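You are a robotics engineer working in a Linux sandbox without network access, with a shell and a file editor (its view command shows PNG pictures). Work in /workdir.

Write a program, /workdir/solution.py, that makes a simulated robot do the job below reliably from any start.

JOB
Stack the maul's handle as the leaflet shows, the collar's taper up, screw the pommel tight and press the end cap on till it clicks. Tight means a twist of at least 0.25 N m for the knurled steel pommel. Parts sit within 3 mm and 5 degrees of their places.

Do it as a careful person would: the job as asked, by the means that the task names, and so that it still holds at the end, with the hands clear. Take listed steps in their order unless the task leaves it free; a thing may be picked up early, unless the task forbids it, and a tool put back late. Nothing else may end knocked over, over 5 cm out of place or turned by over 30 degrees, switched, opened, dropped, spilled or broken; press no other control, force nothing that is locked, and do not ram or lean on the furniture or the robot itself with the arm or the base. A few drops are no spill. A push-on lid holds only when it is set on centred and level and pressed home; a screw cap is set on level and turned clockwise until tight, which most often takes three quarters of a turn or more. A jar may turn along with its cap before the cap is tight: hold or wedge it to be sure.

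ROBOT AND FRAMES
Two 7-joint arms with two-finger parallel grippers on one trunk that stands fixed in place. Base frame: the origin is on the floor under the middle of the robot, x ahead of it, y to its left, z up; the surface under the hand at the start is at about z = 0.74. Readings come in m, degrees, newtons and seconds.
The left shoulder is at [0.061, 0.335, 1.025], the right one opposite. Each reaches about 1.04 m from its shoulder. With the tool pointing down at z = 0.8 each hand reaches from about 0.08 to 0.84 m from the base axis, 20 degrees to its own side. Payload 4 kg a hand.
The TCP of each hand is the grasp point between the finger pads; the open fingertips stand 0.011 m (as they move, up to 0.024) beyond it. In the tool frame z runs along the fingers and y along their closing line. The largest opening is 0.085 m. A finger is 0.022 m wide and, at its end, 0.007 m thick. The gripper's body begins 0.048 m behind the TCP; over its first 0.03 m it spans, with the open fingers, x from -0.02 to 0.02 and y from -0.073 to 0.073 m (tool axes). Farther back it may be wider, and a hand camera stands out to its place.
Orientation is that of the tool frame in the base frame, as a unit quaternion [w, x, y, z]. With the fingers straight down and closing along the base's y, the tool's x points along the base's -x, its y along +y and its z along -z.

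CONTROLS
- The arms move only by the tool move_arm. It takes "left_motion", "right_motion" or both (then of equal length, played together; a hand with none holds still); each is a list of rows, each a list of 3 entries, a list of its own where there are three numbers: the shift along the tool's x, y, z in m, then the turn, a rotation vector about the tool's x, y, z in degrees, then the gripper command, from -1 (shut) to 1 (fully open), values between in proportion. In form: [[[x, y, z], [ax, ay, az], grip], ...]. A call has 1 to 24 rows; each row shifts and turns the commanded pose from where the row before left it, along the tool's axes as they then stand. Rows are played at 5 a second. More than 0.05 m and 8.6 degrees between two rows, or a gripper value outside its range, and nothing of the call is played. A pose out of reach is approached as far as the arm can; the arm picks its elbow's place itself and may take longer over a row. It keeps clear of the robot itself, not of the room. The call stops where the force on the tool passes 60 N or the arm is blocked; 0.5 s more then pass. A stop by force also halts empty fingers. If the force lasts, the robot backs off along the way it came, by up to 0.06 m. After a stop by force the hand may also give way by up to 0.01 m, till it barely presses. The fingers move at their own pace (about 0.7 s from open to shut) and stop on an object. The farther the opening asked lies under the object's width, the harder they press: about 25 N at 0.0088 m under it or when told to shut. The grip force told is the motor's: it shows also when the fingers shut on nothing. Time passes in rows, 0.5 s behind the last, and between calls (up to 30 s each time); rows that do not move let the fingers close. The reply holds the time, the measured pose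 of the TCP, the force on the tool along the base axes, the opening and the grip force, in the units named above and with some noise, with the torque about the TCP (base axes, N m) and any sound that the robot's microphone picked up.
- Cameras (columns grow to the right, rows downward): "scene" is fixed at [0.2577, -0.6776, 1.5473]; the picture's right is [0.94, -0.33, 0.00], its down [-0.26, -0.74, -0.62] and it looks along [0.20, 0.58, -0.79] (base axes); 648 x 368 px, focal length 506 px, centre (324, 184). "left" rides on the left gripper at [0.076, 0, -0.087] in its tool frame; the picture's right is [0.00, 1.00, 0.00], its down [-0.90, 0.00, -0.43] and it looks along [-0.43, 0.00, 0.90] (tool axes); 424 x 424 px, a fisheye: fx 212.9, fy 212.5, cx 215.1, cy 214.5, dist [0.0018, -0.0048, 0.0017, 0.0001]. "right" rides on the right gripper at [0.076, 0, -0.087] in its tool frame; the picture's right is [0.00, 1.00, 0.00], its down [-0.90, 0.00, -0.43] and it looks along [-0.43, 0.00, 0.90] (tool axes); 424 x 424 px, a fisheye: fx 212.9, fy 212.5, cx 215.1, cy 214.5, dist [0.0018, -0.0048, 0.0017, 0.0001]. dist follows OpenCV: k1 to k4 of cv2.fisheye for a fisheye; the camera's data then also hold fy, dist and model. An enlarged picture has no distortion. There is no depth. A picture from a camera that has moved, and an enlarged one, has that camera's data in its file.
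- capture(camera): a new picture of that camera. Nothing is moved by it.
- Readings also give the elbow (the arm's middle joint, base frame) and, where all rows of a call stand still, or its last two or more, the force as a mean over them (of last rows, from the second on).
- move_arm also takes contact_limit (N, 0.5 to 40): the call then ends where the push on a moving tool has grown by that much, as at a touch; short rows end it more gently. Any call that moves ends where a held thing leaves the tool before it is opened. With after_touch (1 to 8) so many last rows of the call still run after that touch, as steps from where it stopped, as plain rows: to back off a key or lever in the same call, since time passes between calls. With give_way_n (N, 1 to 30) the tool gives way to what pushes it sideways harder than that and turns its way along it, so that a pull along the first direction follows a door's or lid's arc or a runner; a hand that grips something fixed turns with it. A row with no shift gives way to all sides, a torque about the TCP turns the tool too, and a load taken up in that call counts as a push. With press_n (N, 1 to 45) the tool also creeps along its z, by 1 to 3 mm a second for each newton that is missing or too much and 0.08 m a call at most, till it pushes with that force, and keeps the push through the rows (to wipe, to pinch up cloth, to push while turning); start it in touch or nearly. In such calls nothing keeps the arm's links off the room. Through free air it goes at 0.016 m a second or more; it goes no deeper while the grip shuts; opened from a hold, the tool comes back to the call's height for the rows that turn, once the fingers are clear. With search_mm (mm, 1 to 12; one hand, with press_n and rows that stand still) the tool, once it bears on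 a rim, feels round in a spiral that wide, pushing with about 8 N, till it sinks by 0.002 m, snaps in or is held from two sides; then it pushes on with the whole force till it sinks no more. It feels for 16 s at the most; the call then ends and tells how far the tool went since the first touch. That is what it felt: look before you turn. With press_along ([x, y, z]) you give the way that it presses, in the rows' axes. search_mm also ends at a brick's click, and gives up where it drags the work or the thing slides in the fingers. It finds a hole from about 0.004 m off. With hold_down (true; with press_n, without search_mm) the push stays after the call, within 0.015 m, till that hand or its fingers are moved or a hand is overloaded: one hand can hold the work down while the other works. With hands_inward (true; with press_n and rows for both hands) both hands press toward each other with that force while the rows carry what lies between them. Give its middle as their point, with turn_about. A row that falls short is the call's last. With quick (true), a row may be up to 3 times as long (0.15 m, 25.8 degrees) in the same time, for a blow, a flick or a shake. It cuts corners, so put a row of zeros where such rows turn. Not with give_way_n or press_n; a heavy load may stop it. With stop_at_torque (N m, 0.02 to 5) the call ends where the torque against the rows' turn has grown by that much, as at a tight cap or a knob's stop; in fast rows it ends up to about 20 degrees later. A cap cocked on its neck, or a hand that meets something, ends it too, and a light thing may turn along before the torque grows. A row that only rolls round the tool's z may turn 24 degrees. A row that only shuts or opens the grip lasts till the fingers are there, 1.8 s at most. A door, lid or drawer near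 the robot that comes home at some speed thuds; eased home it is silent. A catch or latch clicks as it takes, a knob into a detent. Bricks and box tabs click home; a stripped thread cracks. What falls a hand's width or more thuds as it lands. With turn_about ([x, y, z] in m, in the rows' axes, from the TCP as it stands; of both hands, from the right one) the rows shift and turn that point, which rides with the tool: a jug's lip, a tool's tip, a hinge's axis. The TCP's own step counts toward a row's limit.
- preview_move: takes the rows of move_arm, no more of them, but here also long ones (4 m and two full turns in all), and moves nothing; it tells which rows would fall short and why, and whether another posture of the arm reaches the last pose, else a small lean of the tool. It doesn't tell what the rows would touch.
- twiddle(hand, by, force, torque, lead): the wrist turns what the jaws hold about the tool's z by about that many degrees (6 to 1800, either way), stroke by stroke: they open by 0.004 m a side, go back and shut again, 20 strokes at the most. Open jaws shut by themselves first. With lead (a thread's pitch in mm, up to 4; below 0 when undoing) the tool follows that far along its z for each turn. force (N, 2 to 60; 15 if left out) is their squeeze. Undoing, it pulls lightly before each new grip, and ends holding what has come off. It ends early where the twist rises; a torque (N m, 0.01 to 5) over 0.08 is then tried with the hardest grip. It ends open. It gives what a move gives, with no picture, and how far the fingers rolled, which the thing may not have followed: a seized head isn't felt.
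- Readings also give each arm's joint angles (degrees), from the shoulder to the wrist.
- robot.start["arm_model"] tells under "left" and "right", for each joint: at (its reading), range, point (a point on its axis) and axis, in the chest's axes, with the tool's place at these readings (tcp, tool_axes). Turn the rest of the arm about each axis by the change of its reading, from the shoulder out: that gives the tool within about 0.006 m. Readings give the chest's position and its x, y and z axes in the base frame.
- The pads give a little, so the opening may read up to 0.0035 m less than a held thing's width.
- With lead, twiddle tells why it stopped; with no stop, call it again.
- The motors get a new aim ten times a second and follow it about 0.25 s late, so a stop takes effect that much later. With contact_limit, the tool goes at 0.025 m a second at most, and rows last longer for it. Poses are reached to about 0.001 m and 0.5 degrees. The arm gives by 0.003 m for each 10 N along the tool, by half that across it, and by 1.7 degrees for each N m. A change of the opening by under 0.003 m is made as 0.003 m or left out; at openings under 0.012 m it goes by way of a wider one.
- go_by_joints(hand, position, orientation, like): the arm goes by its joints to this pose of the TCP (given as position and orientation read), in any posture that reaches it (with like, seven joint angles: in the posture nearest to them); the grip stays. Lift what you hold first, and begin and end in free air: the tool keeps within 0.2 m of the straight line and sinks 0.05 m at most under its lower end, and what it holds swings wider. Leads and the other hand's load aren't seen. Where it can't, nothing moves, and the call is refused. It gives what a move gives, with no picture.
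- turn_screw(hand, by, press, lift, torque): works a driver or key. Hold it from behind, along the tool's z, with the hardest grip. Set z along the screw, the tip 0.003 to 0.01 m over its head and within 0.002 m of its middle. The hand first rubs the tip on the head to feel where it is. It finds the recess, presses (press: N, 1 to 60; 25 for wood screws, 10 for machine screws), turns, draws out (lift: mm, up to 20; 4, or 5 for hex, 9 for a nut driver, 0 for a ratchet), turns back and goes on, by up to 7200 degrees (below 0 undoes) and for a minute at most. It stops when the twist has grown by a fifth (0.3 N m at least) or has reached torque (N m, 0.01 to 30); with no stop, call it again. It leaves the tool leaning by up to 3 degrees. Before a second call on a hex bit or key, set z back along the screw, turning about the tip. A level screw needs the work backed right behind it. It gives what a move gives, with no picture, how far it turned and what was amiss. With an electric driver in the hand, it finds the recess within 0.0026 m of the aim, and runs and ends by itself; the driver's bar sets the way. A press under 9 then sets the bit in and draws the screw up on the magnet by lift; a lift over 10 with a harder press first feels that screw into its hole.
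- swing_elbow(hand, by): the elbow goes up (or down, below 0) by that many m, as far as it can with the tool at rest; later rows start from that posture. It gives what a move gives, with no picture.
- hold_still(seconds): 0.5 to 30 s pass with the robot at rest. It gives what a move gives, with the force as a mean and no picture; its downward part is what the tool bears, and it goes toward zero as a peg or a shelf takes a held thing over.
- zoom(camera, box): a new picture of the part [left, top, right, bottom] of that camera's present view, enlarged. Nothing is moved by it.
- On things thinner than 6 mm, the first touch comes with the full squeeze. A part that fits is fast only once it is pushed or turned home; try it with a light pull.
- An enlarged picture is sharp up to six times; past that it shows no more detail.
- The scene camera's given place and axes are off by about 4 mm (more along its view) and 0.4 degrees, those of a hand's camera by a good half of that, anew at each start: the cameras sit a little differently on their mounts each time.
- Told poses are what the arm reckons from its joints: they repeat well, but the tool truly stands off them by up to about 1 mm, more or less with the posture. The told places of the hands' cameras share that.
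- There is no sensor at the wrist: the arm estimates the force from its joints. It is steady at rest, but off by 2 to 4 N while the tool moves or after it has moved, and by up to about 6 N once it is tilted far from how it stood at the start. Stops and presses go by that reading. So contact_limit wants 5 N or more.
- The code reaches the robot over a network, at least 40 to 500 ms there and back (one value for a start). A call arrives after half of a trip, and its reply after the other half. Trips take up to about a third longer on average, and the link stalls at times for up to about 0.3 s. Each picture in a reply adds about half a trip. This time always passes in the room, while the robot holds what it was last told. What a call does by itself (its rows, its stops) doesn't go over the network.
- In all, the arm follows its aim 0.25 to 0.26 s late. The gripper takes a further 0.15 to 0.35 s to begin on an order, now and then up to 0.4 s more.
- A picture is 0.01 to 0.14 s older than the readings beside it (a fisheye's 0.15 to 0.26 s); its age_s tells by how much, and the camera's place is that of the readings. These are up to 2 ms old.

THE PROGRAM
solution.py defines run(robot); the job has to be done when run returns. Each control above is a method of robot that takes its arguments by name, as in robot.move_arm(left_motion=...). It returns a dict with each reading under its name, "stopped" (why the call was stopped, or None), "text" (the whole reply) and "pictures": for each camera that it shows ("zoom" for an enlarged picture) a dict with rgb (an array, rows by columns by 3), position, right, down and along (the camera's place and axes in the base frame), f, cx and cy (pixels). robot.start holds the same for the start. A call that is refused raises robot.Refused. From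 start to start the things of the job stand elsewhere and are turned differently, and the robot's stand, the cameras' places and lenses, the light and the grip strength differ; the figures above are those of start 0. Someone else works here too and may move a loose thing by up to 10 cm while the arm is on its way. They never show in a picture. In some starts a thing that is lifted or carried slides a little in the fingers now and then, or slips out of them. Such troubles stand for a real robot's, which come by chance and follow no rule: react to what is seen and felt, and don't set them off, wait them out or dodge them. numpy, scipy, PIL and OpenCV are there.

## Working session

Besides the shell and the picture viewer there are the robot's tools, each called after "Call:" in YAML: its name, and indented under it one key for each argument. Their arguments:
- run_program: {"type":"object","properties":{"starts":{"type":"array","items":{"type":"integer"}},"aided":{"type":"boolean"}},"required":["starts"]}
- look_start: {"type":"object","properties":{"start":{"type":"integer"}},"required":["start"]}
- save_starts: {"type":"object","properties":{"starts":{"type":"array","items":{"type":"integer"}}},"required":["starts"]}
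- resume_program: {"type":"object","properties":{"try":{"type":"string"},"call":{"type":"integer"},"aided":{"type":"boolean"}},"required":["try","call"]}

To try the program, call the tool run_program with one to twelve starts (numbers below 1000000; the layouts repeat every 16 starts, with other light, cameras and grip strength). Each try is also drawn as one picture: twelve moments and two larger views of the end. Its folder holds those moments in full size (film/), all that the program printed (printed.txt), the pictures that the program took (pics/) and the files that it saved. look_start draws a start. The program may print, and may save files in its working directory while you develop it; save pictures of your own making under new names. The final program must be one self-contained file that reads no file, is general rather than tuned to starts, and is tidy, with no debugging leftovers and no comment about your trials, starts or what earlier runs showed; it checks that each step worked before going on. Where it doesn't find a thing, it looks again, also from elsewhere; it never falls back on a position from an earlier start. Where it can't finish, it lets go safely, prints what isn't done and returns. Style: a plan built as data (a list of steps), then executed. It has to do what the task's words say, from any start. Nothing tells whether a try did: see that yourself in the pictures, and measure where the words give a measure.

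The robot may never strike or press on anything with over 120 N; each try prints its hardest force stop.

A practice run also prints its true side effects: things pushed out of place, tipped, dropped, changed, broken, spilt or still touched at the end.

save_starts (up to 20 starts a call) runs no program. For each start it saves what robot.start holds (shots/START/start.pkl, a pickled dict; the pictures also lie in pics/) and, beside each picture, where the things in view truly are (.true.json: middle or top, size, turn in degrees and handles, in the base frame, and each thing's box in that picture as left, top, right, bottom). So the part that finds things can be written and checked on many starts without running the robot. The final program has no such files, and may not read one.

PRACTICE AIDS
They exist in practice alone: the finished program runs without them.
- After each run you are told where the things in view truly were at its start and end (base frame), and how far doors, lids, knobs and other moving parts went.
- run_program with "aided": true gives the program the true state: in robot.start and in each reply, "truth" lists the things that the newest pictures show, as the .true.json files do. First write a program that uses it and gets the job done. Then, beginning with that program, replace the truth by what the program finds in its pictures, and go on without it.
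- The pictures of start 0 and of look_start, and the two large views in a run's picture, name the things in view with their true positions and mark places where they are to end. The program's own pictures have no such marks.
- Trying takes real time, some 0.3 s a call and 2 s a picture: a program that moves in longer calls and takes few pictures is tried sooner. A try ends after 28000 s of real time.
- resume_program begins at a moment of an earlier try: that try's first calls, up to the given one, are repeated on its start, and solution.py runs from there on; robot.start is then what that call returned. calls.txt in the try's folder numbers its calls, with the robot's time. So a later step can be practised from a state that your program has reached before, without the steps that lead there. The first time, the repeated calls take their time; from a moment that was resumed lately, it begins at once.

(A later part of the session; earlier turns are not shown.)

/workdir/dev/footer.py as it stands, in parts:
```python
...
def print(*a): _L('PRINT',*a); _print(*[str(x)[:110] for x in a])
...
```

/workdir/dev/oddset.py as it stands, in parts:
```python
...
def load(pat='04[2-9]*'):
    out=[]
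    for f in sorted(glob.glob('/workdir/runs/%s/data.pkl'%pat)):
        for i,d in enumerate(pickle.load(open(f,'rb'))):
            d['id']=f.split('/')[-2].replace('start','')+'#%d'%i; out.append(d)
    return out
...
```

View /tmp/end220.png

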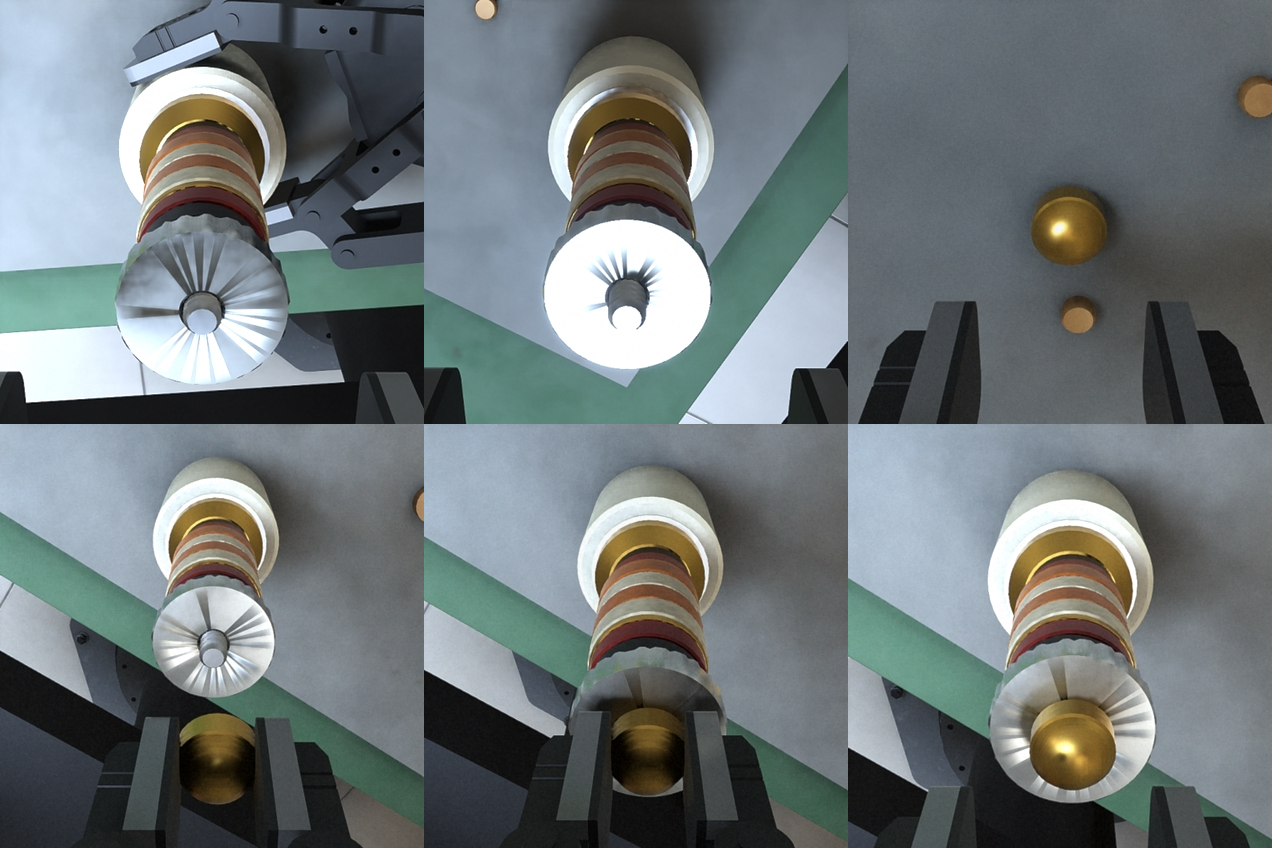

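```bash
cd /workdir && grep -h -i -E "twiddle|twist" runs/047_start6[4-6]/log.txt | cut -c1-420 | head -14; grep -h -i -E "snap|click" runs/047_start6[4-9]/log.txt | cut -c1-260 | head; python - <<'E'
from PIL import Image
import glob
fs=['runs/049_start220/pics/%s_zoom.png'%n for n in ('168','171','358')]
ims=[Image.open(f).convert('RGB').resize((520,520),Image.LANCZOS) for f in fs]
W=Image.new('RGB',(520*3,520))
for i,m in enumerate(ims): W.paste(m,(520*i,0))
W.save('/tmp/side220.png')
E
```

```text
 500.6    twiddle right None  z 0.9546 F [0.1, -0.1, -1.1] o 0.0547 [67.1, 31.7, 43.9, 89.0, -23.5, 68.6, -138.2] 720.0
 559.0    twiddle right None  z 0.9525 F [0.7, -1.0, -1.5] o 0.0553 [64.9, 31.4, 40.2, 88.4, -21.3, 68.4, -140.1] 720.0
 617.9    twiddle right the twist at the wrist rose to the torque asked for  z 0.9522 F [-0.3, -0.7, -0.6] o 0.0544 [34.6, 27.9, -8.2, 88.1, 4.6, 64.0, 24.0] 43.0
 634.9    twiddle right None  z 0.9526 F [0.5, -1.3, -1.1] o 0.0553 [38.3, 27.6, -2.6, 88.0, 1.7, 64.1, -14.0] 90.0
 540.4    twiddle right None  z 0.9545 F [1.3, -0.4, -3.8] o 0.0547 [68.5, 19.7, 63.3, 111.6, -20.2, 60.1, -135.7] 720.0
 602.8    twiddle right None  z 0.9531 F [0.8, 0.5, -4.9] o 0.0551 [63.9, 20.6, 59.6, 109.8, -20.6, 62.6, -134.9] 720.0
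 663.6    twiddle right the twist at the wrist rose to the torque asked for  z 0.953 F [1.6, -0.7, -3.4] o 0.0544 [38.8, 13.0, 22.6, 111.1, -5.4, 56.0, 7.3] 17.0
 678.7    twiddle right the twist at the wrist rose to the torque asked for  z 0.953 F [2.3, -0.8, -4.3] o 0.0558 [43.2, 13.3, 28.1, 111.3, -7.0, 56.1, -41.3] 61.0
 481.0    twiddle right None  z 0.9538 F [-0.1, 1.6, 0.7] o 0.0543 [35.0, 5.2, -3.1, 119.9, 0.5, 54.2, -160.0] 720.0
 538.8    twiddle right None  z 0.951 F [-0.2, 1.9, 0.7] o 0.0541 [35.0, 6.2, -3.0, 119.3, 0.3, 54.8, -159.4] 720.0
 596.8    twiddle right the twist at the wrist rose to the torque asked for  z 0.9515 F [0.7, 1.9, 0.7] o 0.0541 [16.8, 7.2, -23.3, 118.8, 3.6, 54.8, 45.4] 27.0
 613.2    twiddle right the twist at the wrist rose to the torque asked for  z 0.9514 F [0.6, 1.3, 0.4] o 0.0541 [21.4, 7.0, -18.0, 118.8, 2.6, 54.9, -4.1] 7.0
 705.5    move_arm right None snap z 0.9645 F [-2.5, -3.6, 15.5] o 0.018
 751.0    move_arm right None snap z 0.9642 F [-4.0, 0.0, 10.2] o 0.0167
 674.7    move_arm right stopped in row 11 (right hand): the force on the tool changed by as mu snap z 0.9637 F [-0.8, 1.2, 0.9] o 0.0177
 642.4    move_arm left None snap z 0.9652 F [-2.8, 0.5, 18.6] o 0.0167
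 705.7    move_arm left stopped in row 10 (left hand): the force on the tool changed by as muc snap z 0.9646 F [-0.4, 1.5, -0.4] o 0.0181
 722.4    move_arm right None snap z 0.9648 F [-2.0, -0.7, 12.9] o 0.0168
```

View /tmp/side220.png

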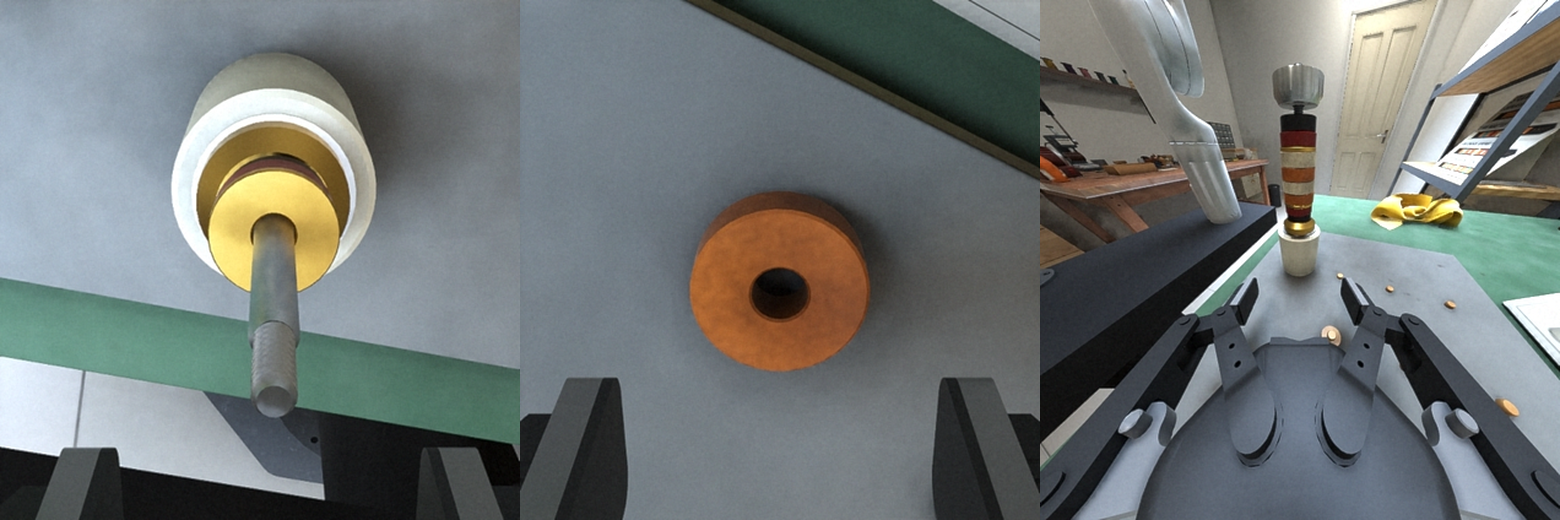

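```bash
cd /workdir && python - <<'E'
import json,glob,os,numpy as np
from PIL import Image, ImageDraw
runs=['048_start208','048_start210','048_start211','048_start212','049_start218','049_start222','049_start223']
rows=[]
for r in runs:
    fs=sorted(glob.glob(f'runs/{r}/pics/*_zoom.json'))
    L=[]
    for f in fs:
        d=json.load(open(f)); p=np.array(d['position']); a=np.array(d['along'])
        hit=p+a*(0.76-p[2])/a[2]
        L.append((f[:-5]+'.png',p[2],hit))
    first=next(i for i,l in enumerate(L) if l[1]<0.96)
    for i in range(first+1,len(L)):
        if L[i][1]>1.15 and L[i-1][1]<0.96 and L[i-1][1]>0.88:
            j=next(k for k in range(i,len(L)) if L[k][1]<0.96)
            print(r,os.path.basename(L[i-1][0]),L[i-1][2].round(3),'->',os.path.basename(L[j][0]),L[j][2].round(3),'moved',round(float(np.linalg.norm(L[j][2]-L[i-1][2])),3))
            rows.append((r,L[i-1][0],L[i][0],L[j][0])); break
W=Image.new('RGB',(230*len(rows),230*3))
for c,(r,*ps) in enumerate(rows):
    for k,p in enumerate(ps): W.paste(Image.open(p).convert('RGB').resize((230,230),Image.LANCZOS),(230*c,230*k))
    ImageDraw.Draw(W).text((230*c+4,4),r,fill=(255,255,0))
W.save('/tmp/miss.png')
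E
```

```text
048_start208 229_zoom.png [ 0.488 -0.226  0.76 ] -> 243_zoom.png [ 0.443 -0.264  0.76 ] moved 0.059
048_start210 071_zoom.png [ 0.542 -0.332  0.76 ] -> 084_zoom.png [ 0.493 -0.282  0.76 ] moved 0.07
048_start211 311_zoom.png [0.598 0.265 0.76 ] -> 323_zoom.png [0.534 0.313 0.76 ] moved 0.08
048_start212 339_zoom.png [0.598 0.076 0.76 ] -> 355_zoom.png [0.583 0.082 0.76 ] moved 0.016
049_start218 118_zoom.png [0.449 0.    0.76 ] -> 132_zoom.png [ 0.423 -0.085  0.76 ] moved 0.089
049_start222 071_zoom.png [ 0.553 -0.249  0.76 ] -> 089_zoom.png [ 0.649 -0.223  0.76 ] moved 0.099
049_start223 199_zoom.png [ 0.506 -0.237  0.76 ] -> 211_zoom.png [ 0.528 -0.312  0.76 ] moved 0.078
```

View /tmp/miss.png

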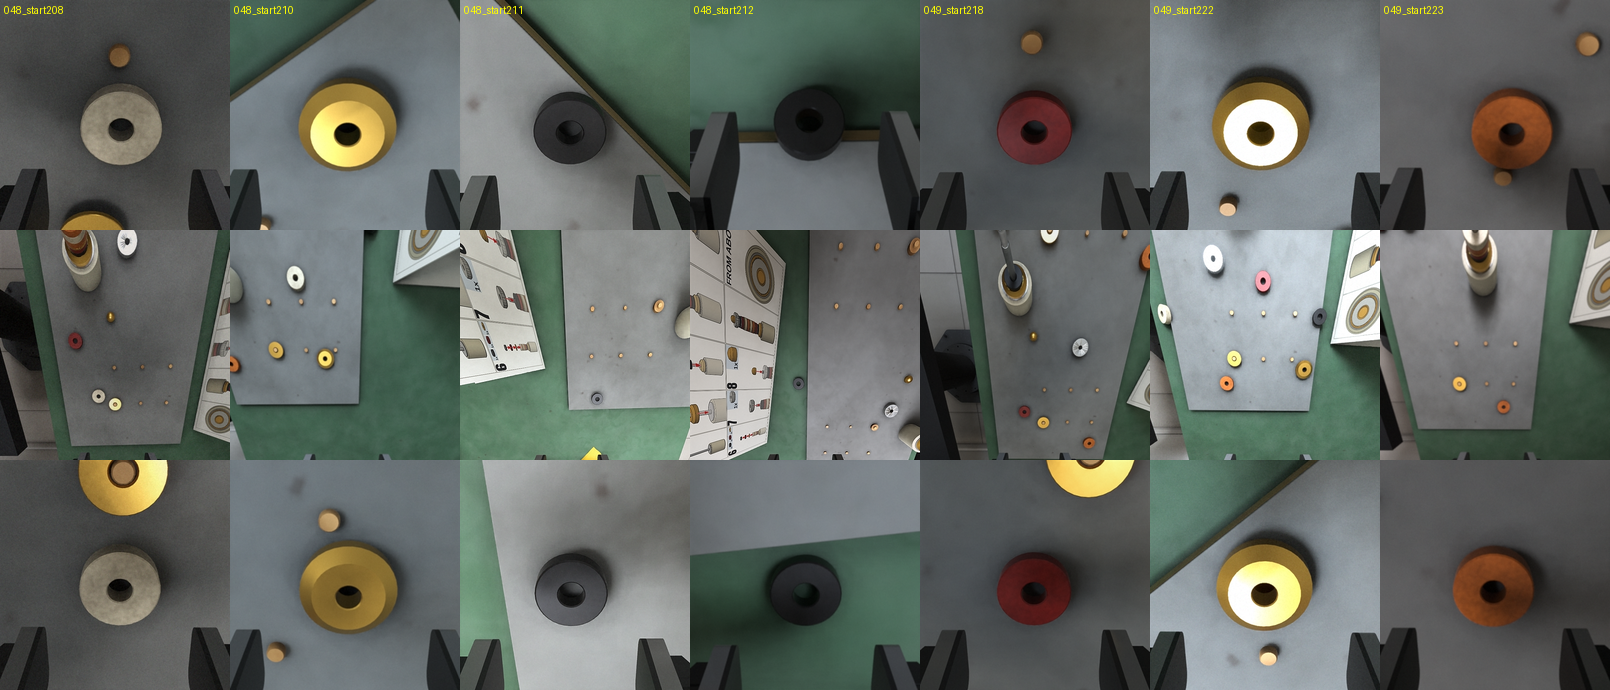

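Call:
run_program:
  starts: [4001,5102,6203,7304,8405,9506,10607,11708,12809,13910,15011,16112]
  aided: false

```text
start 4001: the program ran to its end; ended at 719 s after 379 calls; force stops 0; side effects: none; picture: runs/050_start4001/film.png
truly, at the start (base frame, m): maul head middle [0.399, -0.207, 0.851], turned -13.0 degrees; brass collar middle [0.61, -0.376, 0.76], turned -70.0 degrees; black leather washer middle [0.689, 0.187, 0.744], turned 97.0 degrees; red leather washer middle [0.44, -0.065, 0.758], turned 170.0 degrees; brass shim middle [0.485, -0.323, 0.763], turned -88.0 degrees; orange leather washer middle [0.675, -0.126, 0.759], turned -110.0 degrees; cream leather washer middle [0.508, -0.185, 0.759], turned 90.0 degrees; orange leather washer middle [0.407, -0.33, 0.759], turned -76.0 degrees; cream leather washer middle [0.441, 0.135, 0.759], turned 17.0 degrees; brass shim middle [0.475, 0.047, 0.763], turned -88.0 degrees; red leather washer middle [0.379, 0.121, 0.758], turned -29.0 degrees; black leather washer middle [0.611, -0.267, 0.758], turned -151.0 degrees; knurled steel pommel middle [0.366, 0.035, 0.76], turned 94.0 degrees; brass end cap middle [0.37, -0.091, 0.76], turned -28.0 degrees; maul board middle [0.509, -0.092, 0.753], turned -88.0 degrees; maul leaflet middle [0.82, -0.195, 0.873], turned -88.0 degrees
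truly, at the end (base frame, m): maul head middle [0.4, -0.207, 0.851], turned -15.0 degrees; brass collar middle [0.4, -0.207, 0.832], turned -73.0 degrees; black leather washer middle [0.4, -0.207, 0.92], turned 97.0 degrees; red leather washer middle [0.4, -0.207, 0.852], turned 165.0 degrees; brass shim middle [0.4, -0.207, 0.858], turned -90.0 degrees; orange leather washer middle [0.4, -0.207, 0.887], turned -114.0 degrees; cream leather washer middle [0.4, -0.206, 0.876], turned 86.0 degrees; orange leather washer middle [0.399, -0.207, 0.865], turned -74.0 degrees; cream leather washer middle [0.399, -0.207, 0.898], turned 12.0 degrees; brass shim middle [0.4, -0.207, 0.905], turned -90.0 degrees; red leather washer middle [0.4, -0.207, 0.911], turned -30.0 degrees; black leather washer middle [0.4, -0.207, 0.843], turned -159.0 degrees; knurled steel pommel middle [0.4, -0.207, 0.931], turned 50.0 degrees; brass end cap middle [0.4, -0.207, 0.946], turned -29.0 degrees; yellow duster middle [0.662, 0.459, 0.763], its own corners [[0.771, 0.485, 0.742], [0.677, 0.468, 0.74], [0.585, 0.368, 0.741], [0.683, 0.488, 0.802]], 20% lying open
The maul is assembled.

start 5102: the program ran to its end; ended at 648 s after 366 calls; force stops 0; side effects: none; picture: runs/050_start5102/film.png
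truly, at the start (base frame, m): maul head middle [0.51, 0.069, 0.851], turned -141.0 degrees; brass collar middle [0.555, -0.247, 0.76], turned 88.0 degrees; black leather washer middle [0.676, 0.186, 0.758], turned -85.0 degrees; red leather washer middle [0.408, 0.064, 0.758], turned 148.0 degrees; brass shim middle [0.479, -0.199, 0.763], turned -90.0 degrees; orange leather washer middle [0.639, 0.085, 0.759], turned 104.0 degrees; cream leather washer middle [0.329, -0.111, 0.754], turned 129.0 degrees; orange leather washer middle [0.454, -0.256, 0.759], turned -71.0 degrees; cream leather washer middle [0.421, 0.287, 0.759], turned 69.0 degrees; brass shim middle [0.481, 0.171, 0.763], turned -90.0 degrees; red leather washer middle [0.549, -0.058, 0.758], turned 88.0 degrees; black leather washer middle [0.673, -0.116, 0.758], turned -11.0 degrees; knurled steel pommel middle [0.453, -0.028, 0.76], turned -1.0 degrees; brass end cap middle [0.388, 0.138, 0.76], turned -137.0 degrees; maul board middle [0.51, 0.031, 0.753], turned -90.0 degrees
truly, at the end (base frame, m): maul head middle [0.51, 0.068, 0.851], turned -140.0 degrees; brass collar middle [0.51, 0.068, 0.832], turned 83.0 degrees; black leather washer middle [0.51, 0.068, 0.843], turned -90.0 degrees; red leather washer middle [0.51, 0.068, 0.852], turned 155.0 degrees; brass shim middle [0.51, 0.068, 0.905], turned -88.0 degrees; orange leather washer middle [0.51, 0.068, 0.865], turned 108.0 degrees; cream leather washer middle [0.51, 0.068, 0.898], turned 139.0 degrees; orange leather washer middle [0.51, 0.068, 0.887], turned -71.0 degrees; cream leather washer middle [0.51, 0.068, 0.876], turned 67.0 degrees; brass shim middle [0.51, 0.068, 0.858], turned -79.0 degrees; red leather washer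 middle [0.51, 0.068, 0.911], turned 87.0 degrees; black leather washer middle [0.511, 0.068, 0.92], turned -15.0 degrees; knurled steel pommel middle [0.51, 0.068, 0.931], turned -66.0 degrees; brass end cap middle [0.51, 0.068, 0.946], turned -136.0 degrees; yellow duster middle [0.662, 0.559, 0.763], its own corners [[0.771, 0.585, 0.742], [0.677, 0.568, 0.74], [0.585, 0.468, 0.741], [0.683, 0.588, 0.802]], 20% lying open
stack part 1 (collar): the fingers missed the collar
The maul is assembled.

start 6203: the program ran to its end; ended at 654 s after 345 calls; force stops 0; side effects: none; picture: runs/050_start6203/film.png
truly, at the start (base frame, m): maul head middle [0.363, 0.069, 0.851], turned -48.0 degrees; brass collar middle [0.394, -0.245, 0.76], turned 129.0 degrees; black leather washer middle [0.642, 0.202, 0.758], turned 97.0 degrees; red leather washer middle [0.447, 0.093, 0.758], turned 154.0 degrees; brass shim middle [0.478, -0.201, 0.763], turned -88.0 degrees; orange leather washer middle [0.646, 0.109, 0.759], turned 2.0 degrees; cream leather washer middle [0.369, -0.104, 0.759], turned -31.0 degrees; orange leather washer middle [0.549, -0.263, 0.759], turned -138.0 degrees; cream leather washer middle [0.466, 0.335, 0.759], turned 28.0 degrees; brass shim middle [0.466, 0.169, 0.763], turned -88.0 degrees; red leather washer middle [0.452, -0.039, 0.758], turned 98.0 degrees; black leather washer middle [0.673, -0.238, 0.758], turned 39.0 degrees; knurled steel pommel middle [0.372, -0.032, 0.76], turned 124.0 degrees; brass end cap middle [0.502, 0.033, 0.76], turned -118.0 degrees; maul board middle [0.5, 0.03, 0.753], turned -88.0 degrees
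truly, at the end (base frame, m): maul head middle [0.364, 0.069, 0.851], turned -47.0 degrees; brass collar middle [0.363, 0.069, 0.832], turned 127.0 degrees; black leather washer middle [0.364, 0.069, 0.843], turned 107.0 degrees; red leather washer middle [0.364, 0.069, 0.852], turned 150.0 degrees; brass shim middle [0.364, 0.069, 0.905], turned -86.0 degrees; orange leather washer middle [0.363, 0.069, 0.865], turned 7.0 degrees; cream leather washer middle [0.364, 0.069, 0.898], turned -30.0 degrees; orange leather washer middle [0.364, 0.069, 0.887], turned -140.0 degrees; cream leather washer middle [0.364, 0.069, 0.876], turned 28.0 degrees; brass shim middle [0.364, 0.069, 0.858], turned -90.0 degrees; red leather washer middle [0.364, 0.068, 0.911], turned 98.0 degrees; black leather washer middle [0.364, 0.068, 0.92], turned 38.0 degrees; knurled steel pommel middle [0.364, 0.069, 0.931], turned 65.0 degrees; brass end cap middle [0.364, 0.069, 0.946], turned -117.0 degrees; yellow duster middle [0.662, 0.559, 0.763], its own corners [[0.771, 0.585, 0.742], [0.677, 0.568, 0.74], [0.585, 0.468, 0.741], [0.683, 0.588, 0.802]], 20% lying open
The maul is assembled.

start 7304: the program ran to its end; ended at 658 s after 369 calls; force stops 0; side effects: none; picture: runs/050_start7304/film.png
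truly, at the start (base frame, m): maul head middle [0.528, -0.025, 0.851], turned 112.0 degrees; brass collar middle [0.419, -0.271, 0.76], turned -109.0 degrees; black leather washer middle [0.615, 0.212, 0.758], turned -133.0 degrees; red leather washer middle [0.396, -0.053, 0.758], turned 100.0 degrees; brass shim middle [0.462, -0.193, 0.763], turned -91.0 degrees; orange leather washer middle [0.656, 0.139, 0.759], turned -176.0 degrees; cream leather washer middle [0.476, 0.111, 0.759], turned 165.0 degrees; orange leather washer middle [0.535, -0.218, 0.759], turned -170.0 degrees; cream leather washer middle [0.448, 0.344, 0.759], turned -33.0 degrees; brass shim middle [0.471, 0.177, 0.763], turned -91.0 degrees; red leather washer middle [0.376, 0.209, 0.758], turned -122.0 degrees; black leather washer middle [0.67, -0.088, 0.754], turned 157.0 degrees; knurled steel pommel middle [0.568, 0.353, 0.76], turned -89.0 degrees; brass end cap middle [0.375, 0.056, 0.76], turned -148.0 degrees; yellow duster middle [0.662, 0.559, 0.763], its own corners [[0.771, 0.585, 0.742], [0.677, 0.568, 0.74], [0.585, 0.468, 0.741], [0.683, 0.588, 0.802]], 20% lying open; maul board middle [0.497, 0.036, 0.753], turned -91.0 degrees
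truly, at the end (base frame, m): maul head middle [0.528, -0.025, 0.851], turned 113.0 degrees; brass collar middle [0.528, -0.025, 0.832], turned -105.0 degrees; black leather washer middle [0.528, -0.025, 0.92], turned -134.0 degrees; red leather washer middle [0.528, -0.024, 0.852], turned 75.0 degrees; orange leather washer middle [0.528, -0.024, 0.887], turned -177.0 degrees; cream leather washer middle [0.528, -0.025, 0.876], turned 174.0 degrees; orange leather washer middle [0.528, -0.025, 0.865], turned -172.0 degrees; cream leather washer middle [0.528, -0.024, 0.898], turned -33.0 degrees; brass shim middle [0.528, -0.024, 0.905], turned -93.0 degrees; red leather washer middle [0.528, -0.025, 0.911], turned -124.0 degrees; black leather washer middle [0.528, -0.025, 0.843], turned 165.0 degrees; knurled steel pommel middle [0.528, -0.025, 0.931], turned -125.0 degrees; brass end cap middle [0.528, -0.025, 0.946], turned -156.0 degrees; yellow duster middle [0.662, 0.559, 0.763], its own corners [[0.771, 0.585, 0.742], [0.677, 0.568, 0.74], [0.585, 0.468, 0.741], [0.683, 0.588, 0.802]], 20% lying open
set the cap on: the right arm was stopped: stopped in row 1 (right hand): the held thing left the tool; the commanded pose is now the measured one
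The maul is assembled.

start 8405: the program ran to its end; ended at 659 s after 373 calls; force stops 0; side effects: none; picture: runs/050_start8405/film.png
truly, at the start (base frame, m): maul head middle [0.516, -0.108, 0.851], turned -70.0 degrees; brass collar middle [0.658, -0.241, 0.76], turned -121.0 degrees; black leather washer middle [0.719, 0.233, 0.758], turned 81.0 degrees; red leather washer middle [0.548, 0.054, 0.758], turned -37.0 degrees; brass shim middle [0.525, -0.265, 0.763], turned -90.0 degrees; orange leather washer middle [0.731, 0.034, 0.756], turned 18.0 degrees; cream leather washer middle [0.391, -0.163, 0.759], turned -161.0 degrees; orange leather washer middle [0.608, -0.351, 0.759], turned 134.0 degrees; cream leather washer middle [0.527, 0.254, 0.759], turned 113.0 degrees; brass shim middle [0.525, 0.105, 0.763], turned -90.0 degrees; red leather washer middle [0.38, -0.052, 0.755], turned 58.0 degrees; black leather washer middle [0.609, -0.035, 0.758], turned 55.0 degrees; knurled steel pommel middle [0.644, 0.287, 0.76], turned -120.0 degrees; brass end cap middle [0.43, 0.031, 0.76], turned -109.0 degrees; maul board middle [0.555, -0.035, 0.753], turned -90.0 degrees
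truly, at the end (base frame, m): maul head middle [0.515, -0.108, 0.851], turned -71.0 degrees; brass collar middle [0.515, -0.108, 0.832], turned -116.0 degrees; black leather washer middle [0.515, -0.108, 0.92], turned 77.0 degrees; red leather washer middle [0.515, -0.108, 0.911], turned -42.0 degrees; brass shim middle [0.514, -0.108, 0.858], turned -101.0 degrees; orange leather washer middle [0.515, -0.108, 0.887], turned 16.0 degrees; cream leather washer middle [0.515, -0.108, 0.876], turned -164.0 degrees; orange leather washer middle [0.515, -0.108, 0.865], turned 151.0 degrees; cream leather washer middle [0.515, -0.108, 0.898], turned 112.0 degrees; brass shim middle [0.515, -0.108, 0.905], turned -91.0 degrees; red leather washer middle [0.515, -0.108, 0.852], turned 41.0 degrees; black leather washer middle [0.515, -0.108, 0.843], turned 50.0 degrees; knurled steel pommel middle [0.515, -0.108, 0.931], turned 114.0 degrees; brass end cap middle [0.515, -0.108, 0.946], turned -111.0 degrees
The maul is assembled.

start 9506: the program ran to its end; ended at 680 s after 365 calls; force stops 0; side effects: none; picture: runs/050_start9506/film.png
truly, at the start (base frame, m): maul head middle [0.297, -0.147, 0.851], turned -142.0 degrees; brass collar middle [0.538, -0.333, 0.76], turned -70.0 degrees; black leather washer middle [0.553, 0.244, 0.758], turned 171.0 degrees; red leather washer middle [0.268, -0.054, 0.758], turned 65.0 degrees; brass shim middle [0.375, -0.265, 0.763], turned -90.0 degrees; orange leather washer middle [0.537, 0.102, 0.759], turned -105.0 degrees; cream leather washer middle [0.44, -0.14, 0.759], turned -170.0 degrees; orange leather washer middle [0.26, -0.294, 0.759], turned 178.0 degrees; cream leather washer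 middle [0.425, 0.23, 0.759], turned 65.0 degrees; brass shim middle [0.375, 0.105, 0.763], turned -90.0 degrees; red leather washer middle [0.4, 0.05, 0.758], turned 150.0 degrees; black leather washer middle [0.588, -0.056, 0.751], turned -81.0 degrees; knurled steel pommel middle [0.431, 0.144, 0.76], turned -142.0 degrees; brass end cap middle [0.354, 0.041, 0.76], turned 18.0 degrees; maul board middle [0.405, -0.035, 0.753], turned -90.0 degrees; maul leaflet middle [0.747, 0.065, 0.873], turned -93.0 degrees
truly, at the end (base frame, m): maul head middle [0.297, -0.147, 0.851], turned -143.0 degrees; brass collar middle [0.297, -0.147, 0.832], turned -74.0 degrees; black leather washer middle [0.297, -0.147, 0.92], turned 163.0 degrees; red leather washer middle [0.297, -0.147, 0.852], turned 70.0 degrees; brass shim middle [0.297, -0.147, 0.858], turned -94.0 degrees; orange leather washer middle [0.297, -0.147, 0.887], turned -106.0 degrees; cream leather washer middle [0.296, -0.147, 0.876], turned -169.0 degrees; orange leather washer middle [0.297, -0.147, 0.865], turned -180.0 degrees; cream leather washer middle [0.297, -0.146, 0.898], turned 62.0 degrees; brass shim middle [0.297, -0.147, 0.905], turned -93.0 degrees; red leather washer middle [0.297, -0.147, 0.911], turned 147.0 degrees; black leather washer middle [0.297, -0.146, 0.843], turned -75.0 degrees; knurled steel pommel middle [0.297, -0.147, 0.931], turned -169.0 degrees; brass end cap middle [0.297, -0.147, 0.946], turned 17.0 degrees; yellow duster middle [0.562, 0.509, 0.763], its own corners [[0.671, 0.535, 0.742], [0.577, 0.519, 0.74], [0.485, 0.418, 0.741], [0.582, 0.538, 0.802]], 20% lying open
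The maul is assembled.

start 10607: the program ran to its end; ended at 613 s after 353 calls; force stops 0; side effects: none; picture: runs/050_start10607/film.png
truly, at the start (base frame, m): maul head middle [0.481, -0.046, 0.851], turned 8.0 degrees; brass collar middle [0.393, -0.338, 0.76], turned -107.0 degrees; black leather washer middle [0.579, 0.29, 0.758], turned -115.0 degrees; red leather washer middle [0.295, 0.034, 0.758], turned 94.0 degrees; brass shim middle [0.413, -0.252, 0.763], turned -90.0 degrees; orange leather washer middle [0.581, -0.16, 0.759], turned 107.0 degrees; cream leather washer middle [0.32, -0.079, 0.759], turned 30.0 degrees; orange leather washer middle [0.505, -0.236, 0.759], turned -7.0 degrees; cream leather washer middle [0.402, 0.25, 0.759], turned 167.0 degrees; brass shim middle [0.416, 0.118, 0.763], turned -90.0 degrees; red leather washer middle [0.414, 0.061, 0.758], turned 130.0 degrees; black leather washer middle [0.509, 0.091, 0.758], turned -8.0 degrees; knurled steel pommel middle [0.348, 0.038, 0.76], turned 73.0 degrees; brass end cap middle [0.351, 0.094, 0.76], turned 150.0 degrees; maul board middle [0.445, -0.022, 0.753], turned -90.0 degrees; maul leaflet middle [0.794, 0.079, 0.873], turned -96.0 degrees
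truly, at the end (base frame, m): maul head middle [0.482, -0.046, 0.851], turned 8.0 degrees; brass collar middle [0.482, -0.047, 0.832], turned -108.0 degrees; black leather washer middle [0.482, -0.046, 0.92], turned -112.0 degrees; red leather washer middle [0.481, -0.046, 0.911], turned 93.0 degrees; brass shim middle [0.482, -0.047, 0.905], turned -92.0 degrees; orange leather washer middle [0.482, -0.047, 0.865], turned 111.0 degrees; cream leather washer middle [0.482, -0.046, 0.876], turned 30.0 degrees; orange leather washer middle [0.482, -0.046, 0.887], turned -8.0 degrees; cream leather washer middle [0.482, -0.047, 0.898], turned 162.0 degrees; brass shim middle [0.482, -0.046, 0.858], turned -82.0 degrees; red leather washer middle [0.482, -0.046, 0.852], turned 135.0 degrees; black leather washer middle [0.482, -0.046, 0.843], turned -13.0 degrees; knurled steel pommel middle [0.482, -0.046, 0.931], turned 17.0 degrees; brass end cap middle [0.482, -0.046, 0.946], turned 150.0 degrees; yellow duster middle [0.612, 0.509, 0.763], its own corners [[0.721, 0.535, 0.742], [0.627, 0.519, 0.74], [0.535, 0.418, 0.741], [0.632, 0.538, 0.802]], 20% lying open
The maul is assembled.

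start 11708: the program ran to its end; ended at 620 s after 351 calls; force stops 0; side effects: none; picture: runs/050_start11708/film.png
truly, at the start (base frame, m): maul head middle [0.355, 0.2, 0.851], turned 129.0 degrees; brass collar middle [0.475, -0.346, 0.76], turned 25.0 degrees; black leather washer middle [0.609, 0.126, 0.758], turned -91.0 degrees; red leather washer middle [0.286, -0.122, 0.758], turned -61.0 degrees; brass shim middle [0.425, -0.265, 0.763], turned -90.0 degrees; orange leather washer middle [0.586, -0.07, 0.759], turned -51.0 degrees; cream leather washer middle [0.372, -0.17, 0.759], turned 160.0 degrees; orange leather washer middle [0.591, -0.249, 0.759], turned 158.0 degrees; cream leather washer middle [0.474, 0.247, 0.759], turned 25.0 degrees; brass shim middle [0.425, 0.105, 0.763], turned -90.0 degrees; red leather washer middle [0.4, -0.06, 0.758], turned 148.0 degrees; black leather washer middle [0.557, -0.14, 0.758], turned -54.0 degrees; knurled steel pommel middle [0.366, 0.015, 0.76], turned 87.0 degrees; brass end cap middle [0.445, -0.158, 0.76], turned 8.0 degrees; maul board middle [0.455, -0.035, 0.753], turned -90.0 degrees; maul leaflet middle [0.742, 0.026, 0.873], turned -91.0 degrees
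truly, at the end (base frame, m): maul head middle [0.354, 0.201, 0.851], turned 128.0 degrees; brass collar middle [0.355, 0.2, 0.832], turned 9.0 degrees; black leather washer middle [0.354, 0.201, 0.843], turned -95.0 degrees; red leather washer middle [0.354, 0.201, 0.911], turned -64.0 degrees; brass shim middle [0.354, 0.201, 0.905], turned -96.0 degrees; orange leather washer middle [0.354, 0.201, 0.865], turned -47.0 degrees; cream leather washer middle [0.354, 0.201, 0.898], turned 160.0 degrees; orange leather washer middle [0.354, 0.201, 0.887], turned 156.0 degrees; cream leather washer middle [0.354, 0.201, 0.876], turned 19.0 degrees; brass shim middle [0.354, 0.201, 0.858], turned -87.0 degrees; red leather washer middle [0.354, 0.201, 0.852], turned 144.0 degrees; black leather washer middle [0.354, 0.201, 0.92], turned -56.0 degrees; knurled steel pommel middle [0.354, 0.201, 0.931], turned -2.0 degrees; brass end cap middle [0.354, 0.201, 0.946], turned 9.0 degrees; yellow duster middle [0.612, 0.509, 0.763], its own corners [[0.721, 0.535, 0.742], [0.627, 0.519, 0.74], [0.535, 0.418, 0.741], [0.632, 0.538, 0.802]], 20% lying open
The maul is assembled.

start 12809: the program ran to its end; ended at 631 s after 352 calls; force stops 0; side effects: none; picture: runs/050_start12809/film.png
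truly, at the start (base frame, m): maul head middle [0.468, 0.116, 0.851], turned -22.0 degrees; brass collar middle [0.453, -0.143, 0.76], turned -45.0 degrees; black leather washer middle [0.71, 0.263, 0.758], turned -43.0 degrees; red leather washer middle [0.51, -0.051, 0.758], turned 145.0 degrees; brass shim middle [0.542, -0.18, 0.763], turned -89.0 degrees; orange leather washer middle [0.644, 0.349, 0.759], turned 71.0 degrees; cream leather washer middle [0.433, 0.027, 0.759], turned -174.0 degrees; orange leather washer middle [0.653, -0.257, 0.759], turned -71.0 degrees; cream leather washer middle [0.568, 0.375, 0.759], turned -124.0 degrees; brass shim middle [0.534, 0.19, 0.763], turned -89.0 degrees; red leather washer middle [0.439, 0.304, 0.758], turned 37.0 degrees; black leather washer middle [0.709, -0.097, 0.758], turned -53.0 degrees; knurled steel pommel middle [0.604, 0.192, 0.76], turned 91.0 degrees; brass end cap middle [0.589, 0.019, 0.76], turned -176.0 degrees; maul board middle [0.567, 0.051, 0.753], turned -89.0 degrees
truly, at the end (base frame, m): maul head middle [0.469, 0.115, 0.851], turned -22.0 degrees; brass collar middle [0.469, 0.116, 0.832], turned -52.0 degrees; black leather washer middle [0.469, 0.116, 0.843], turned -45.0 degrees; red leather washer middle [0.469, 0.116, 0.852], turned 135.0 degrees; brass shim middle [0.469, 0.116, 0.905], turned -92.0 degrees; orange leather washer middle [0.468, 0.116, 0.865], turned 65.0 degrees; cream leather washer middle [0.468, 0.115, 0.876], turned -177.0 degrees; orange leather washer middle [0.469, 0.116, 0.887], turned -69.0 degrees; cream leather washer middle [0.469, 0.115, 0.898], turned -127.0 degrees; brass shim middle [0.469, 0.116, 0.858], turned -86.0 degrees; red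 leather washer middle [0.469, 0.115, 0.911], turned 40.0 degrees; black leather washer middle [0.468, 0.116, 0.92], turned -54.0 degrees; knurled steel pommel middle [0.469, 0.115, 0.931], turned 57.0 degrees; brass end cap middle [0.469, 0.115, 0.946], turned -177.0 degrees
The maul is assembled.

start 13910: the program ran to its end; ended at 735 s after 360 calls; force stops 0; side effects: none; picture: runs/050_start13910/film.png
truly, at the start (base frame, m): maul head middle [0.284, -0.054, 0.851], turned -101.0 degrees; brass collar middle [0.544, -0.181, 0.76], turned 174.0 degrees; black leather washer middle [0.62, 0.398, 0.758], turned 33.0 degrees; red leather washer middle [0.37, -0.026, 0.758], turned 8.0 degrees; brass shim middle [0.421, -0.138, 0.763], turned -91.0 degrees; orange leather washer middle [0.509, 0.029, 0.759], turned -10.0 degrees; cream leather washer middle [0.502, 0.088, 0.759], turned 147.0 degrees; orange leather washer middle [0.467, -0.235, 0.759], turned 2.0 degrees; cream leather washer middle [0.408, 0.344, 0.759], turned 88.0 degrees; brass shim middle [0.429, 0.232, 0.763], turned -91.0 degrees; red leather washer middle [0.466, 0.178, 0.758], turned 35.0 degrees; black leather washer middle [0.611, -0.163, 0.758], turned -97.0 degrees; knurled steel pommel middle [0.337, 0.355, 0.76], turned -115.0 degrees; brass end cap middle [0.407, 0.094, 0.76], turned 180.0 degrees; maul board middle [0.456, 0.092, 0.753], turned -91.0 degrees
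truly, at the end (base frame, m): maul head middle [0.309, -0.073, 0.851], turned -102.0 degrees; brass collar middle [0.309, -0.073, 0.832], turned -176.0 degrees; black leather washer middle [0.308, -0.073, 0.92], turned 29.0 degrees; red leather washer middle [0.309, -0.073, 0.852], turned 2.0 degrees; brass shim middle [0.309, -0.073, 0.858], turned -93.0 degrees; orange leather washer middle [0.308, -0.073, 0.865], turned -12.0 degrees; cream leather washer middle [0.309, -0.073, 0.876], turned 134.0 degrees; orange leather washer middle [0.308, -0.073, 0.887], turned -1.0 degrees; cream leather washer middle [0.309, -0.073, 0.898], turned 89.0 degrees; brass shim middle [0.309, -0.073, 0.905], turned -92.0 degrees; red leather washer middle [0.309, -0.073, 0.911], turned 39.0 degrees; black leather washer middle [0.309, -0.073, 0.843], turned -100.0 degrees; knurled steel pommel middle [0.309, -0.073, 0.931], turned -163.0 degrees; brass end cap middle [0.309, -0.073, 0.946], turned 167.0 degrees; yellow duster middle [0.612, 0.609, 0.763], its own corners [[0.721, 0.635, 0.742], [0.627, 0.619, 0.74], [0.535, 0.518, 0.741], [0.632, 0.638, 0.802]], 20% lying open
The maul is assembled.

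start 15011: the program ran to its end; ended at 646 s after 367 calls; force stops 0; side effects: none; picture: runs/050_start15011/film.png
truly, at the start (base frame, m): maul head middle [0.343, 0.147, 0.851], turned -179.0 degrees; brass collar middle [0.296, -0.246, 0.76], turned -172.0 degrees; black leather washer middle [0.599, 0.265, 0.758], turned -36.0 degrees; red leather washer middle [0.491, -0.039, 0.758], turned -151.0 degrees; brass shim middle [0.427, -0.251, 0.763], turned -89.0 degrees; orange leather washer middle [0.627, -0.034, 0.756], turned 96.0 degrees; cream leather washer middle [0.314, -0.148, 0.759], turned 11.0 degrees; orange leather washer middle [0.421, -0.349, 0.759], turned 67.0 degrees; cream leather washer middle [0.451, 0.29, 0.759], turned -115.0 degrees; brass shim middle [0.417, 0.119, 0.763], turned -89.0 degrees; red leather washer middle [0.497, 0.034, 0.758], turned -118.0 degrees; black leather washer middle [0.554, -0.03, 0.758], turned -156.0 degrees; knurled steel pommel middle [0.351, 0.035, 0.76], turned -27.0 degrees; brass end cap middle [0.463, -0.09, 0.76], turned 137.0 degrees; maul board middle [0.451, -0.02, 0.753], turned -89.0 degrees; yellow duster middle [0.612, 0.559, 0.763], its own corners [[0.721, 0.585, 0.742], [0.627, 0.569, 0.74], [0.535, 0.468, 0.741], [0.632, 0.588, 0.802]], 20% lying open
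truly, at the end (base frame, m): maul head middle [0.343, 0.147, 0.851], turned -180.0 degrees; brass collar middle [0.343, 0.147, 0.832], turned -178.0 degrees; black leather washer middle [0.343, 0.147, 0.92], turned -45.0 degrees; red leather washer middle [0.343, 0.147, 0.911], turned -154.0 degrees; brass shim middle [0.343, 0.147, 0.905], turned -92.0 degrees; orange leather washer middle [0.343, 0.147, 0.865], turned 99.0 degrees; cream leather washer middle [0.342, 0.147, 0.898], turned 9.0 degrees; orange leather washer middle [0.342, 0.147, 0.887], turned 66.0 degrees; cream leather washer middle [0.342, 0.147, 0.876], turned -114.0 degrees; brass shim middle [0.342, 0.147, 0.858], turned -91.0 degrees; red leather washer middle [0.343, 0.147, 0.852], turned -116.0 degrees; black leather washer middle [0.343, 0.147, 0.843], turned -152.0 degrees; knurled steel pommel middle [0.343, 0.147, 0.931], turned -91.0 degrees; brass end cap middle [0.343, 0.147, 0.946], turned 138.0 degrees; yellow duster middle [0.612, 0.559, 0.763], its own corners [[0.721, 0.585, 0.742], [0.627, 0.569, 0.74], [0.535, 0.468, 0.741], [0.632, 0.588, 0.802]], 20% lying open
stack part 11 (black): the fingers missed the black
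The maul is assembled.

start 16112: the program ran to its end; ended at 671 s after 357 calls; force stops 0; side effects: none; picture: runs/050_start16112/film.png
truly, at the start (base frame, m): maul head middle [0.428, -0.022, 0.851], turned 64.0 degrees; brass collar middle [0.429, -0.369, 0.76], turned -45.0 degrees; black leather washer middle [0.622, 0.133, 0.758], turned -175.0 degrees; red leather washer middle [0.393, -0.14, 0.758], turned 50.0 degrees; brass shim middle [0.485, -0.286, 0.763], turned -88.0 degrees; orange leather washer middle [0.626, 0.045, 0.759], turned -133.0 degrees; cream leather washer middle [0.489, -0.225, 0.759], turned -2.0 degrees; orange leather washer middle [0.624, -0.336, 0.759], turned 98.0 degrees; cream leather washer middle [0.428, 0.185, 0.759], turned -107.0 degrees; brass shim middle [0.475, 0.084, 0.763], turned -88.0 degrees; red leather washer middle [0.362, 0.067, 0.758], turned 116.0 degrees; black leather washer middle [0.598, -0.072, 0.758], turned -1.0 degrees; knurled steel pommel middle [0.507, 0.016, 0.76], turned -67.0 degrees; brass end cap middle [0.475, -0.095, 0.76], turned 115.0 degrees; maul board middle [0.509, -0.055, 0.753], turned -88.0 degrees; maul leaflet middle [0.813, -0.154, 0.873], turned -88.0 degrees
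truly, at the end (base frame, m): maul head middle [0.428, -0.022, 0.851], turned 61.0 degrees; brass collar middle [0.428, -0.022, 0.832], turned -56.0 degrees; black leather washer middle [0.428, -0.022, 0.92], turned 178.0 degrees; red leather washer middle [0.428, -0.022, 0.911], turned 47.0 degrees; brass shim middle [0.428, -0.022, 0.905], turned -101.0 degrees; orange leather washer middle [0.428, -0.022, 0.865], turned -134.0 degrees; cream leather washer middle [0.428, -0.022, 0.898], turned -6.0 degrees; orange leather washer middle [0.428, -0.022, 0.887], turned 103.0 degrees; cream leather washer middle [0.428, -0.022, 0.876], turned -106.0 degrees; brass shim middle [0.428, -0.022, 0.858], turned -85.0 degrees; red leather washer middle [0.428, -0.022, 0.852], turned 120.0 degrees; black leather washer middle [0.428, -0.022, 0.843], turned 4.0 degrees; knurled steel pommel middle [0.428, -0.022, 0.931], turned -131.0 degrees; brass end cap middle [0.428, -0.022, 0.946], turned 115.0 degrees; yellow duster middle [0.662, 0.459, 0.763], its own corners [[0.771, 0.485, 0.742], [0.677, 0.469, 0.74], [0.585, 0.368, 0.741], [0.682, 0.488, 0.802]], 20% lying open
The maul is assembled.
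```

```bash
cd /workdir && md5sum solution.py solution_v2.py runs/050_start7304/solution.py && cat runs/04[89]_start*/printed.txt runs/050_start*/printed.txt | sed -E 's/^[^:]*: //; s/(collar|black|red|orange|cream|shim)$/X/; s/the (left|right) arm.*left the tool.*/slip/' | sort | uniq -c; python - <<'E'
import json,glob,os,numpy as np
from PIL import Image
def shots(r):
    L=[]
    for f in sorted(glob.glob(f'runs/{r}/pics/*_zoom.json')):
        d=json.load(open(f)); p=np.array(d['position']); a=np.array(d['along'])
        L.append((f[:-5]+'.png',p[2],p+a*(0.76-p[2])/a[2],a))
    return L
for r in ['050_start5102','050_start15011','049_start220']:
    L=shots(r); first=next(i for i,l in enumerate(L) if l[1]<0.96)
    for i in range(first+1,len(L)):
        if L[i][1]>1.15 and 0.88<L[i-1][1]<0.96:
            j=next(k for k in range(i,len(L)) if L[k][1]<0.96)
            print(r,L[i-1][2].round(3),L[j][2].round(3),round(float(np.linalg.norm(L[j][2]-L[i-1][2])),3)); break
L=shots('050_start7304')
side=min(L,key=lambda l:abs(l[3][2])); print(side[0])
a=Image.open(side[0]).convert('RGB'); w=a.size[0]
a=a.crop((int(w*.3),int(w*.05),int(w*.7),int(w*.6))).resize((480,660),Image.LANCZOS)
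b=Image.open(L[-1][0]).convert('RGB').resize((480,480),Image.LANCZOS)
W=Image.new('RGB',(960,660)); W.paste(a,(0,0)); W.paste(b,(480,90)); W.save('/tmp/side7304.png')
E
ls -t /workdir/*.png /workdir/dev/*.png /tmp/*leaf* 2>/dev/null | head -20
```

```text
43eeb3f73d6f7190b4897ec94f1c0879  solution.py
43eeb3f73d6f7190b4897ec94f1c0879  solution_v2.py
43eeb3f73d6f7190b4897ec94f1c0879  runs/050_start7304/solution.py
     28 The maul is assembled.
      6 slip
      1 the black is not where it was
      1 the cap doesn't go onto the tang
      9 the fingers missed the X
050_start5102 [ 0.553 -0.25   0.76 ] [ 0.501 -0.274  0.76 ] 0.056
050_start15011 [0.599 0.263 0.76 ] [0.535 0.239 0.76 ] 0.068
049_start220 [0.61  0.127 0.76 ] [0.564 0.173 0.76 ] 0.065
runs/050_start7304/pics/347_zoom.png
```

View /tmp/side7304.png

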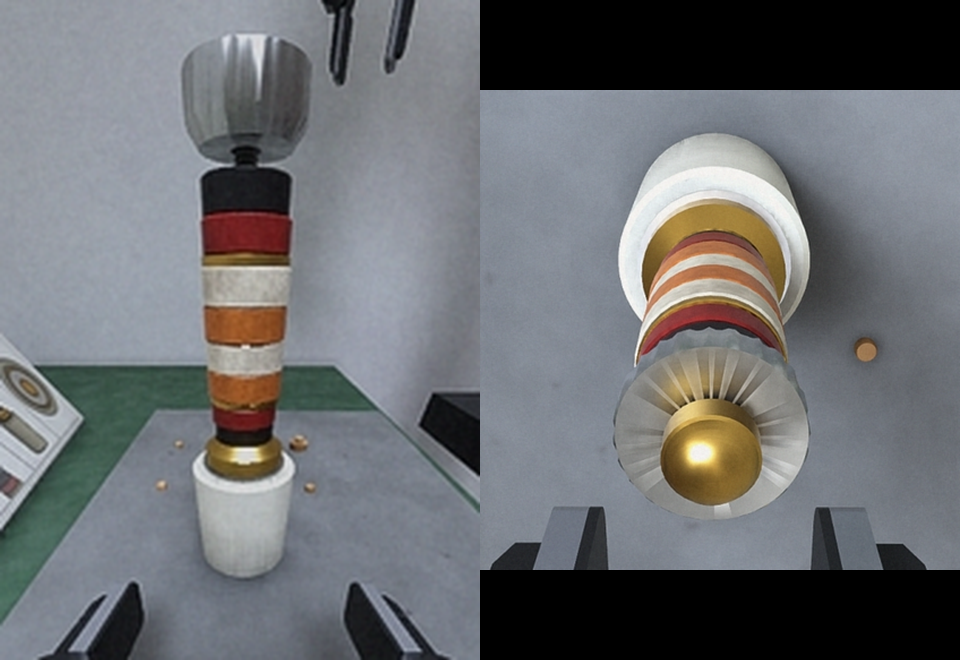

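```bash
cd /workdir && python - <<'E'
import json,glob,numpy as np
from PIL import Image
best=[]
for f in glob.glob('runs/00[1-9]_*/pics/*_zoom.json')+glob.glob('runs/01[0-2]_*/pics/*_zoom.json'):
    d=json.load(open(f)); p=np.array(d['position']); a=np.array(d['along'])
    t=(0.78-p[0])/a[0] if a[0]>0.2 else -1
    h=p+t*a
    if t>0 and 0.78<h[2]<0.98 and abs(h[1])<0.35: best.append((f[:-5]+'.png',round(d['f']),h.round(2)))
best.sort()
for b in best[:24]: print(b)
sel=[b[0] for b in best[:6]]
if sel:
    W=Image.new('RGB',(520*3,520*2))
    for i,s in enumerate(sel):
        m=Image.open(s).convert('RGB'); m.thumbnail((520,520)); W.paste(m,(520*(i%3),520*(i//3)))
    W.save('/tmp/leaf.png')
E
```

```text
('runs/002_start6/pics/005_zoom.png', 200, array([0.78, 0.1 , 0.88]))
('runs/002_start6/pics/006_zoom.png', 390, array([0.78, 0.1 , 0.88]))
('runs/002_start6/pics/007_zoom.png', 465, array([0.78, 0.1 , 0.88]))
('runs/002_start6/pics/008_zoom.png', 390, array([0.78, 0.1 , 0.88]))
('runs/002_start6/pics/009_zoom.png', 482, array([0.78, 0.1 , 0.88]))
('runs/002_start6/pics/010_zoom.png', 551, array([0.78, 0.1 , 0.88]))
('runs/002_start6/pics/011_zoom.png', 482, array([0.78, 0.1 , 0.88]))
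('runs/003_start18/pics/007_zoom.png', 130, array([0.78, 0.07, 0.98]))
('runs/003_start18/pics/008_zoom.png', 616, array([0.78, 0.07, 0.98]))
('runs/003_start18/pics/009_zoom.png', 810, array([0.78, 0.07, 0.98]))
('runs/003_start18/pics/010_zoom.png', 733, array([0.78, 0.07, 0.98]))
('runs/003_start18/pics/011_zoom.png', 934, array([0.78, 0.07, 0.98]))
('runs/003_start18/pics/012_zoom.png', 621, array([0.78, 0.07, 0.98]))
('runs/003_start18/pics/013_zoom.png', 818, array([0.78, 0.07, 0.98]))
```

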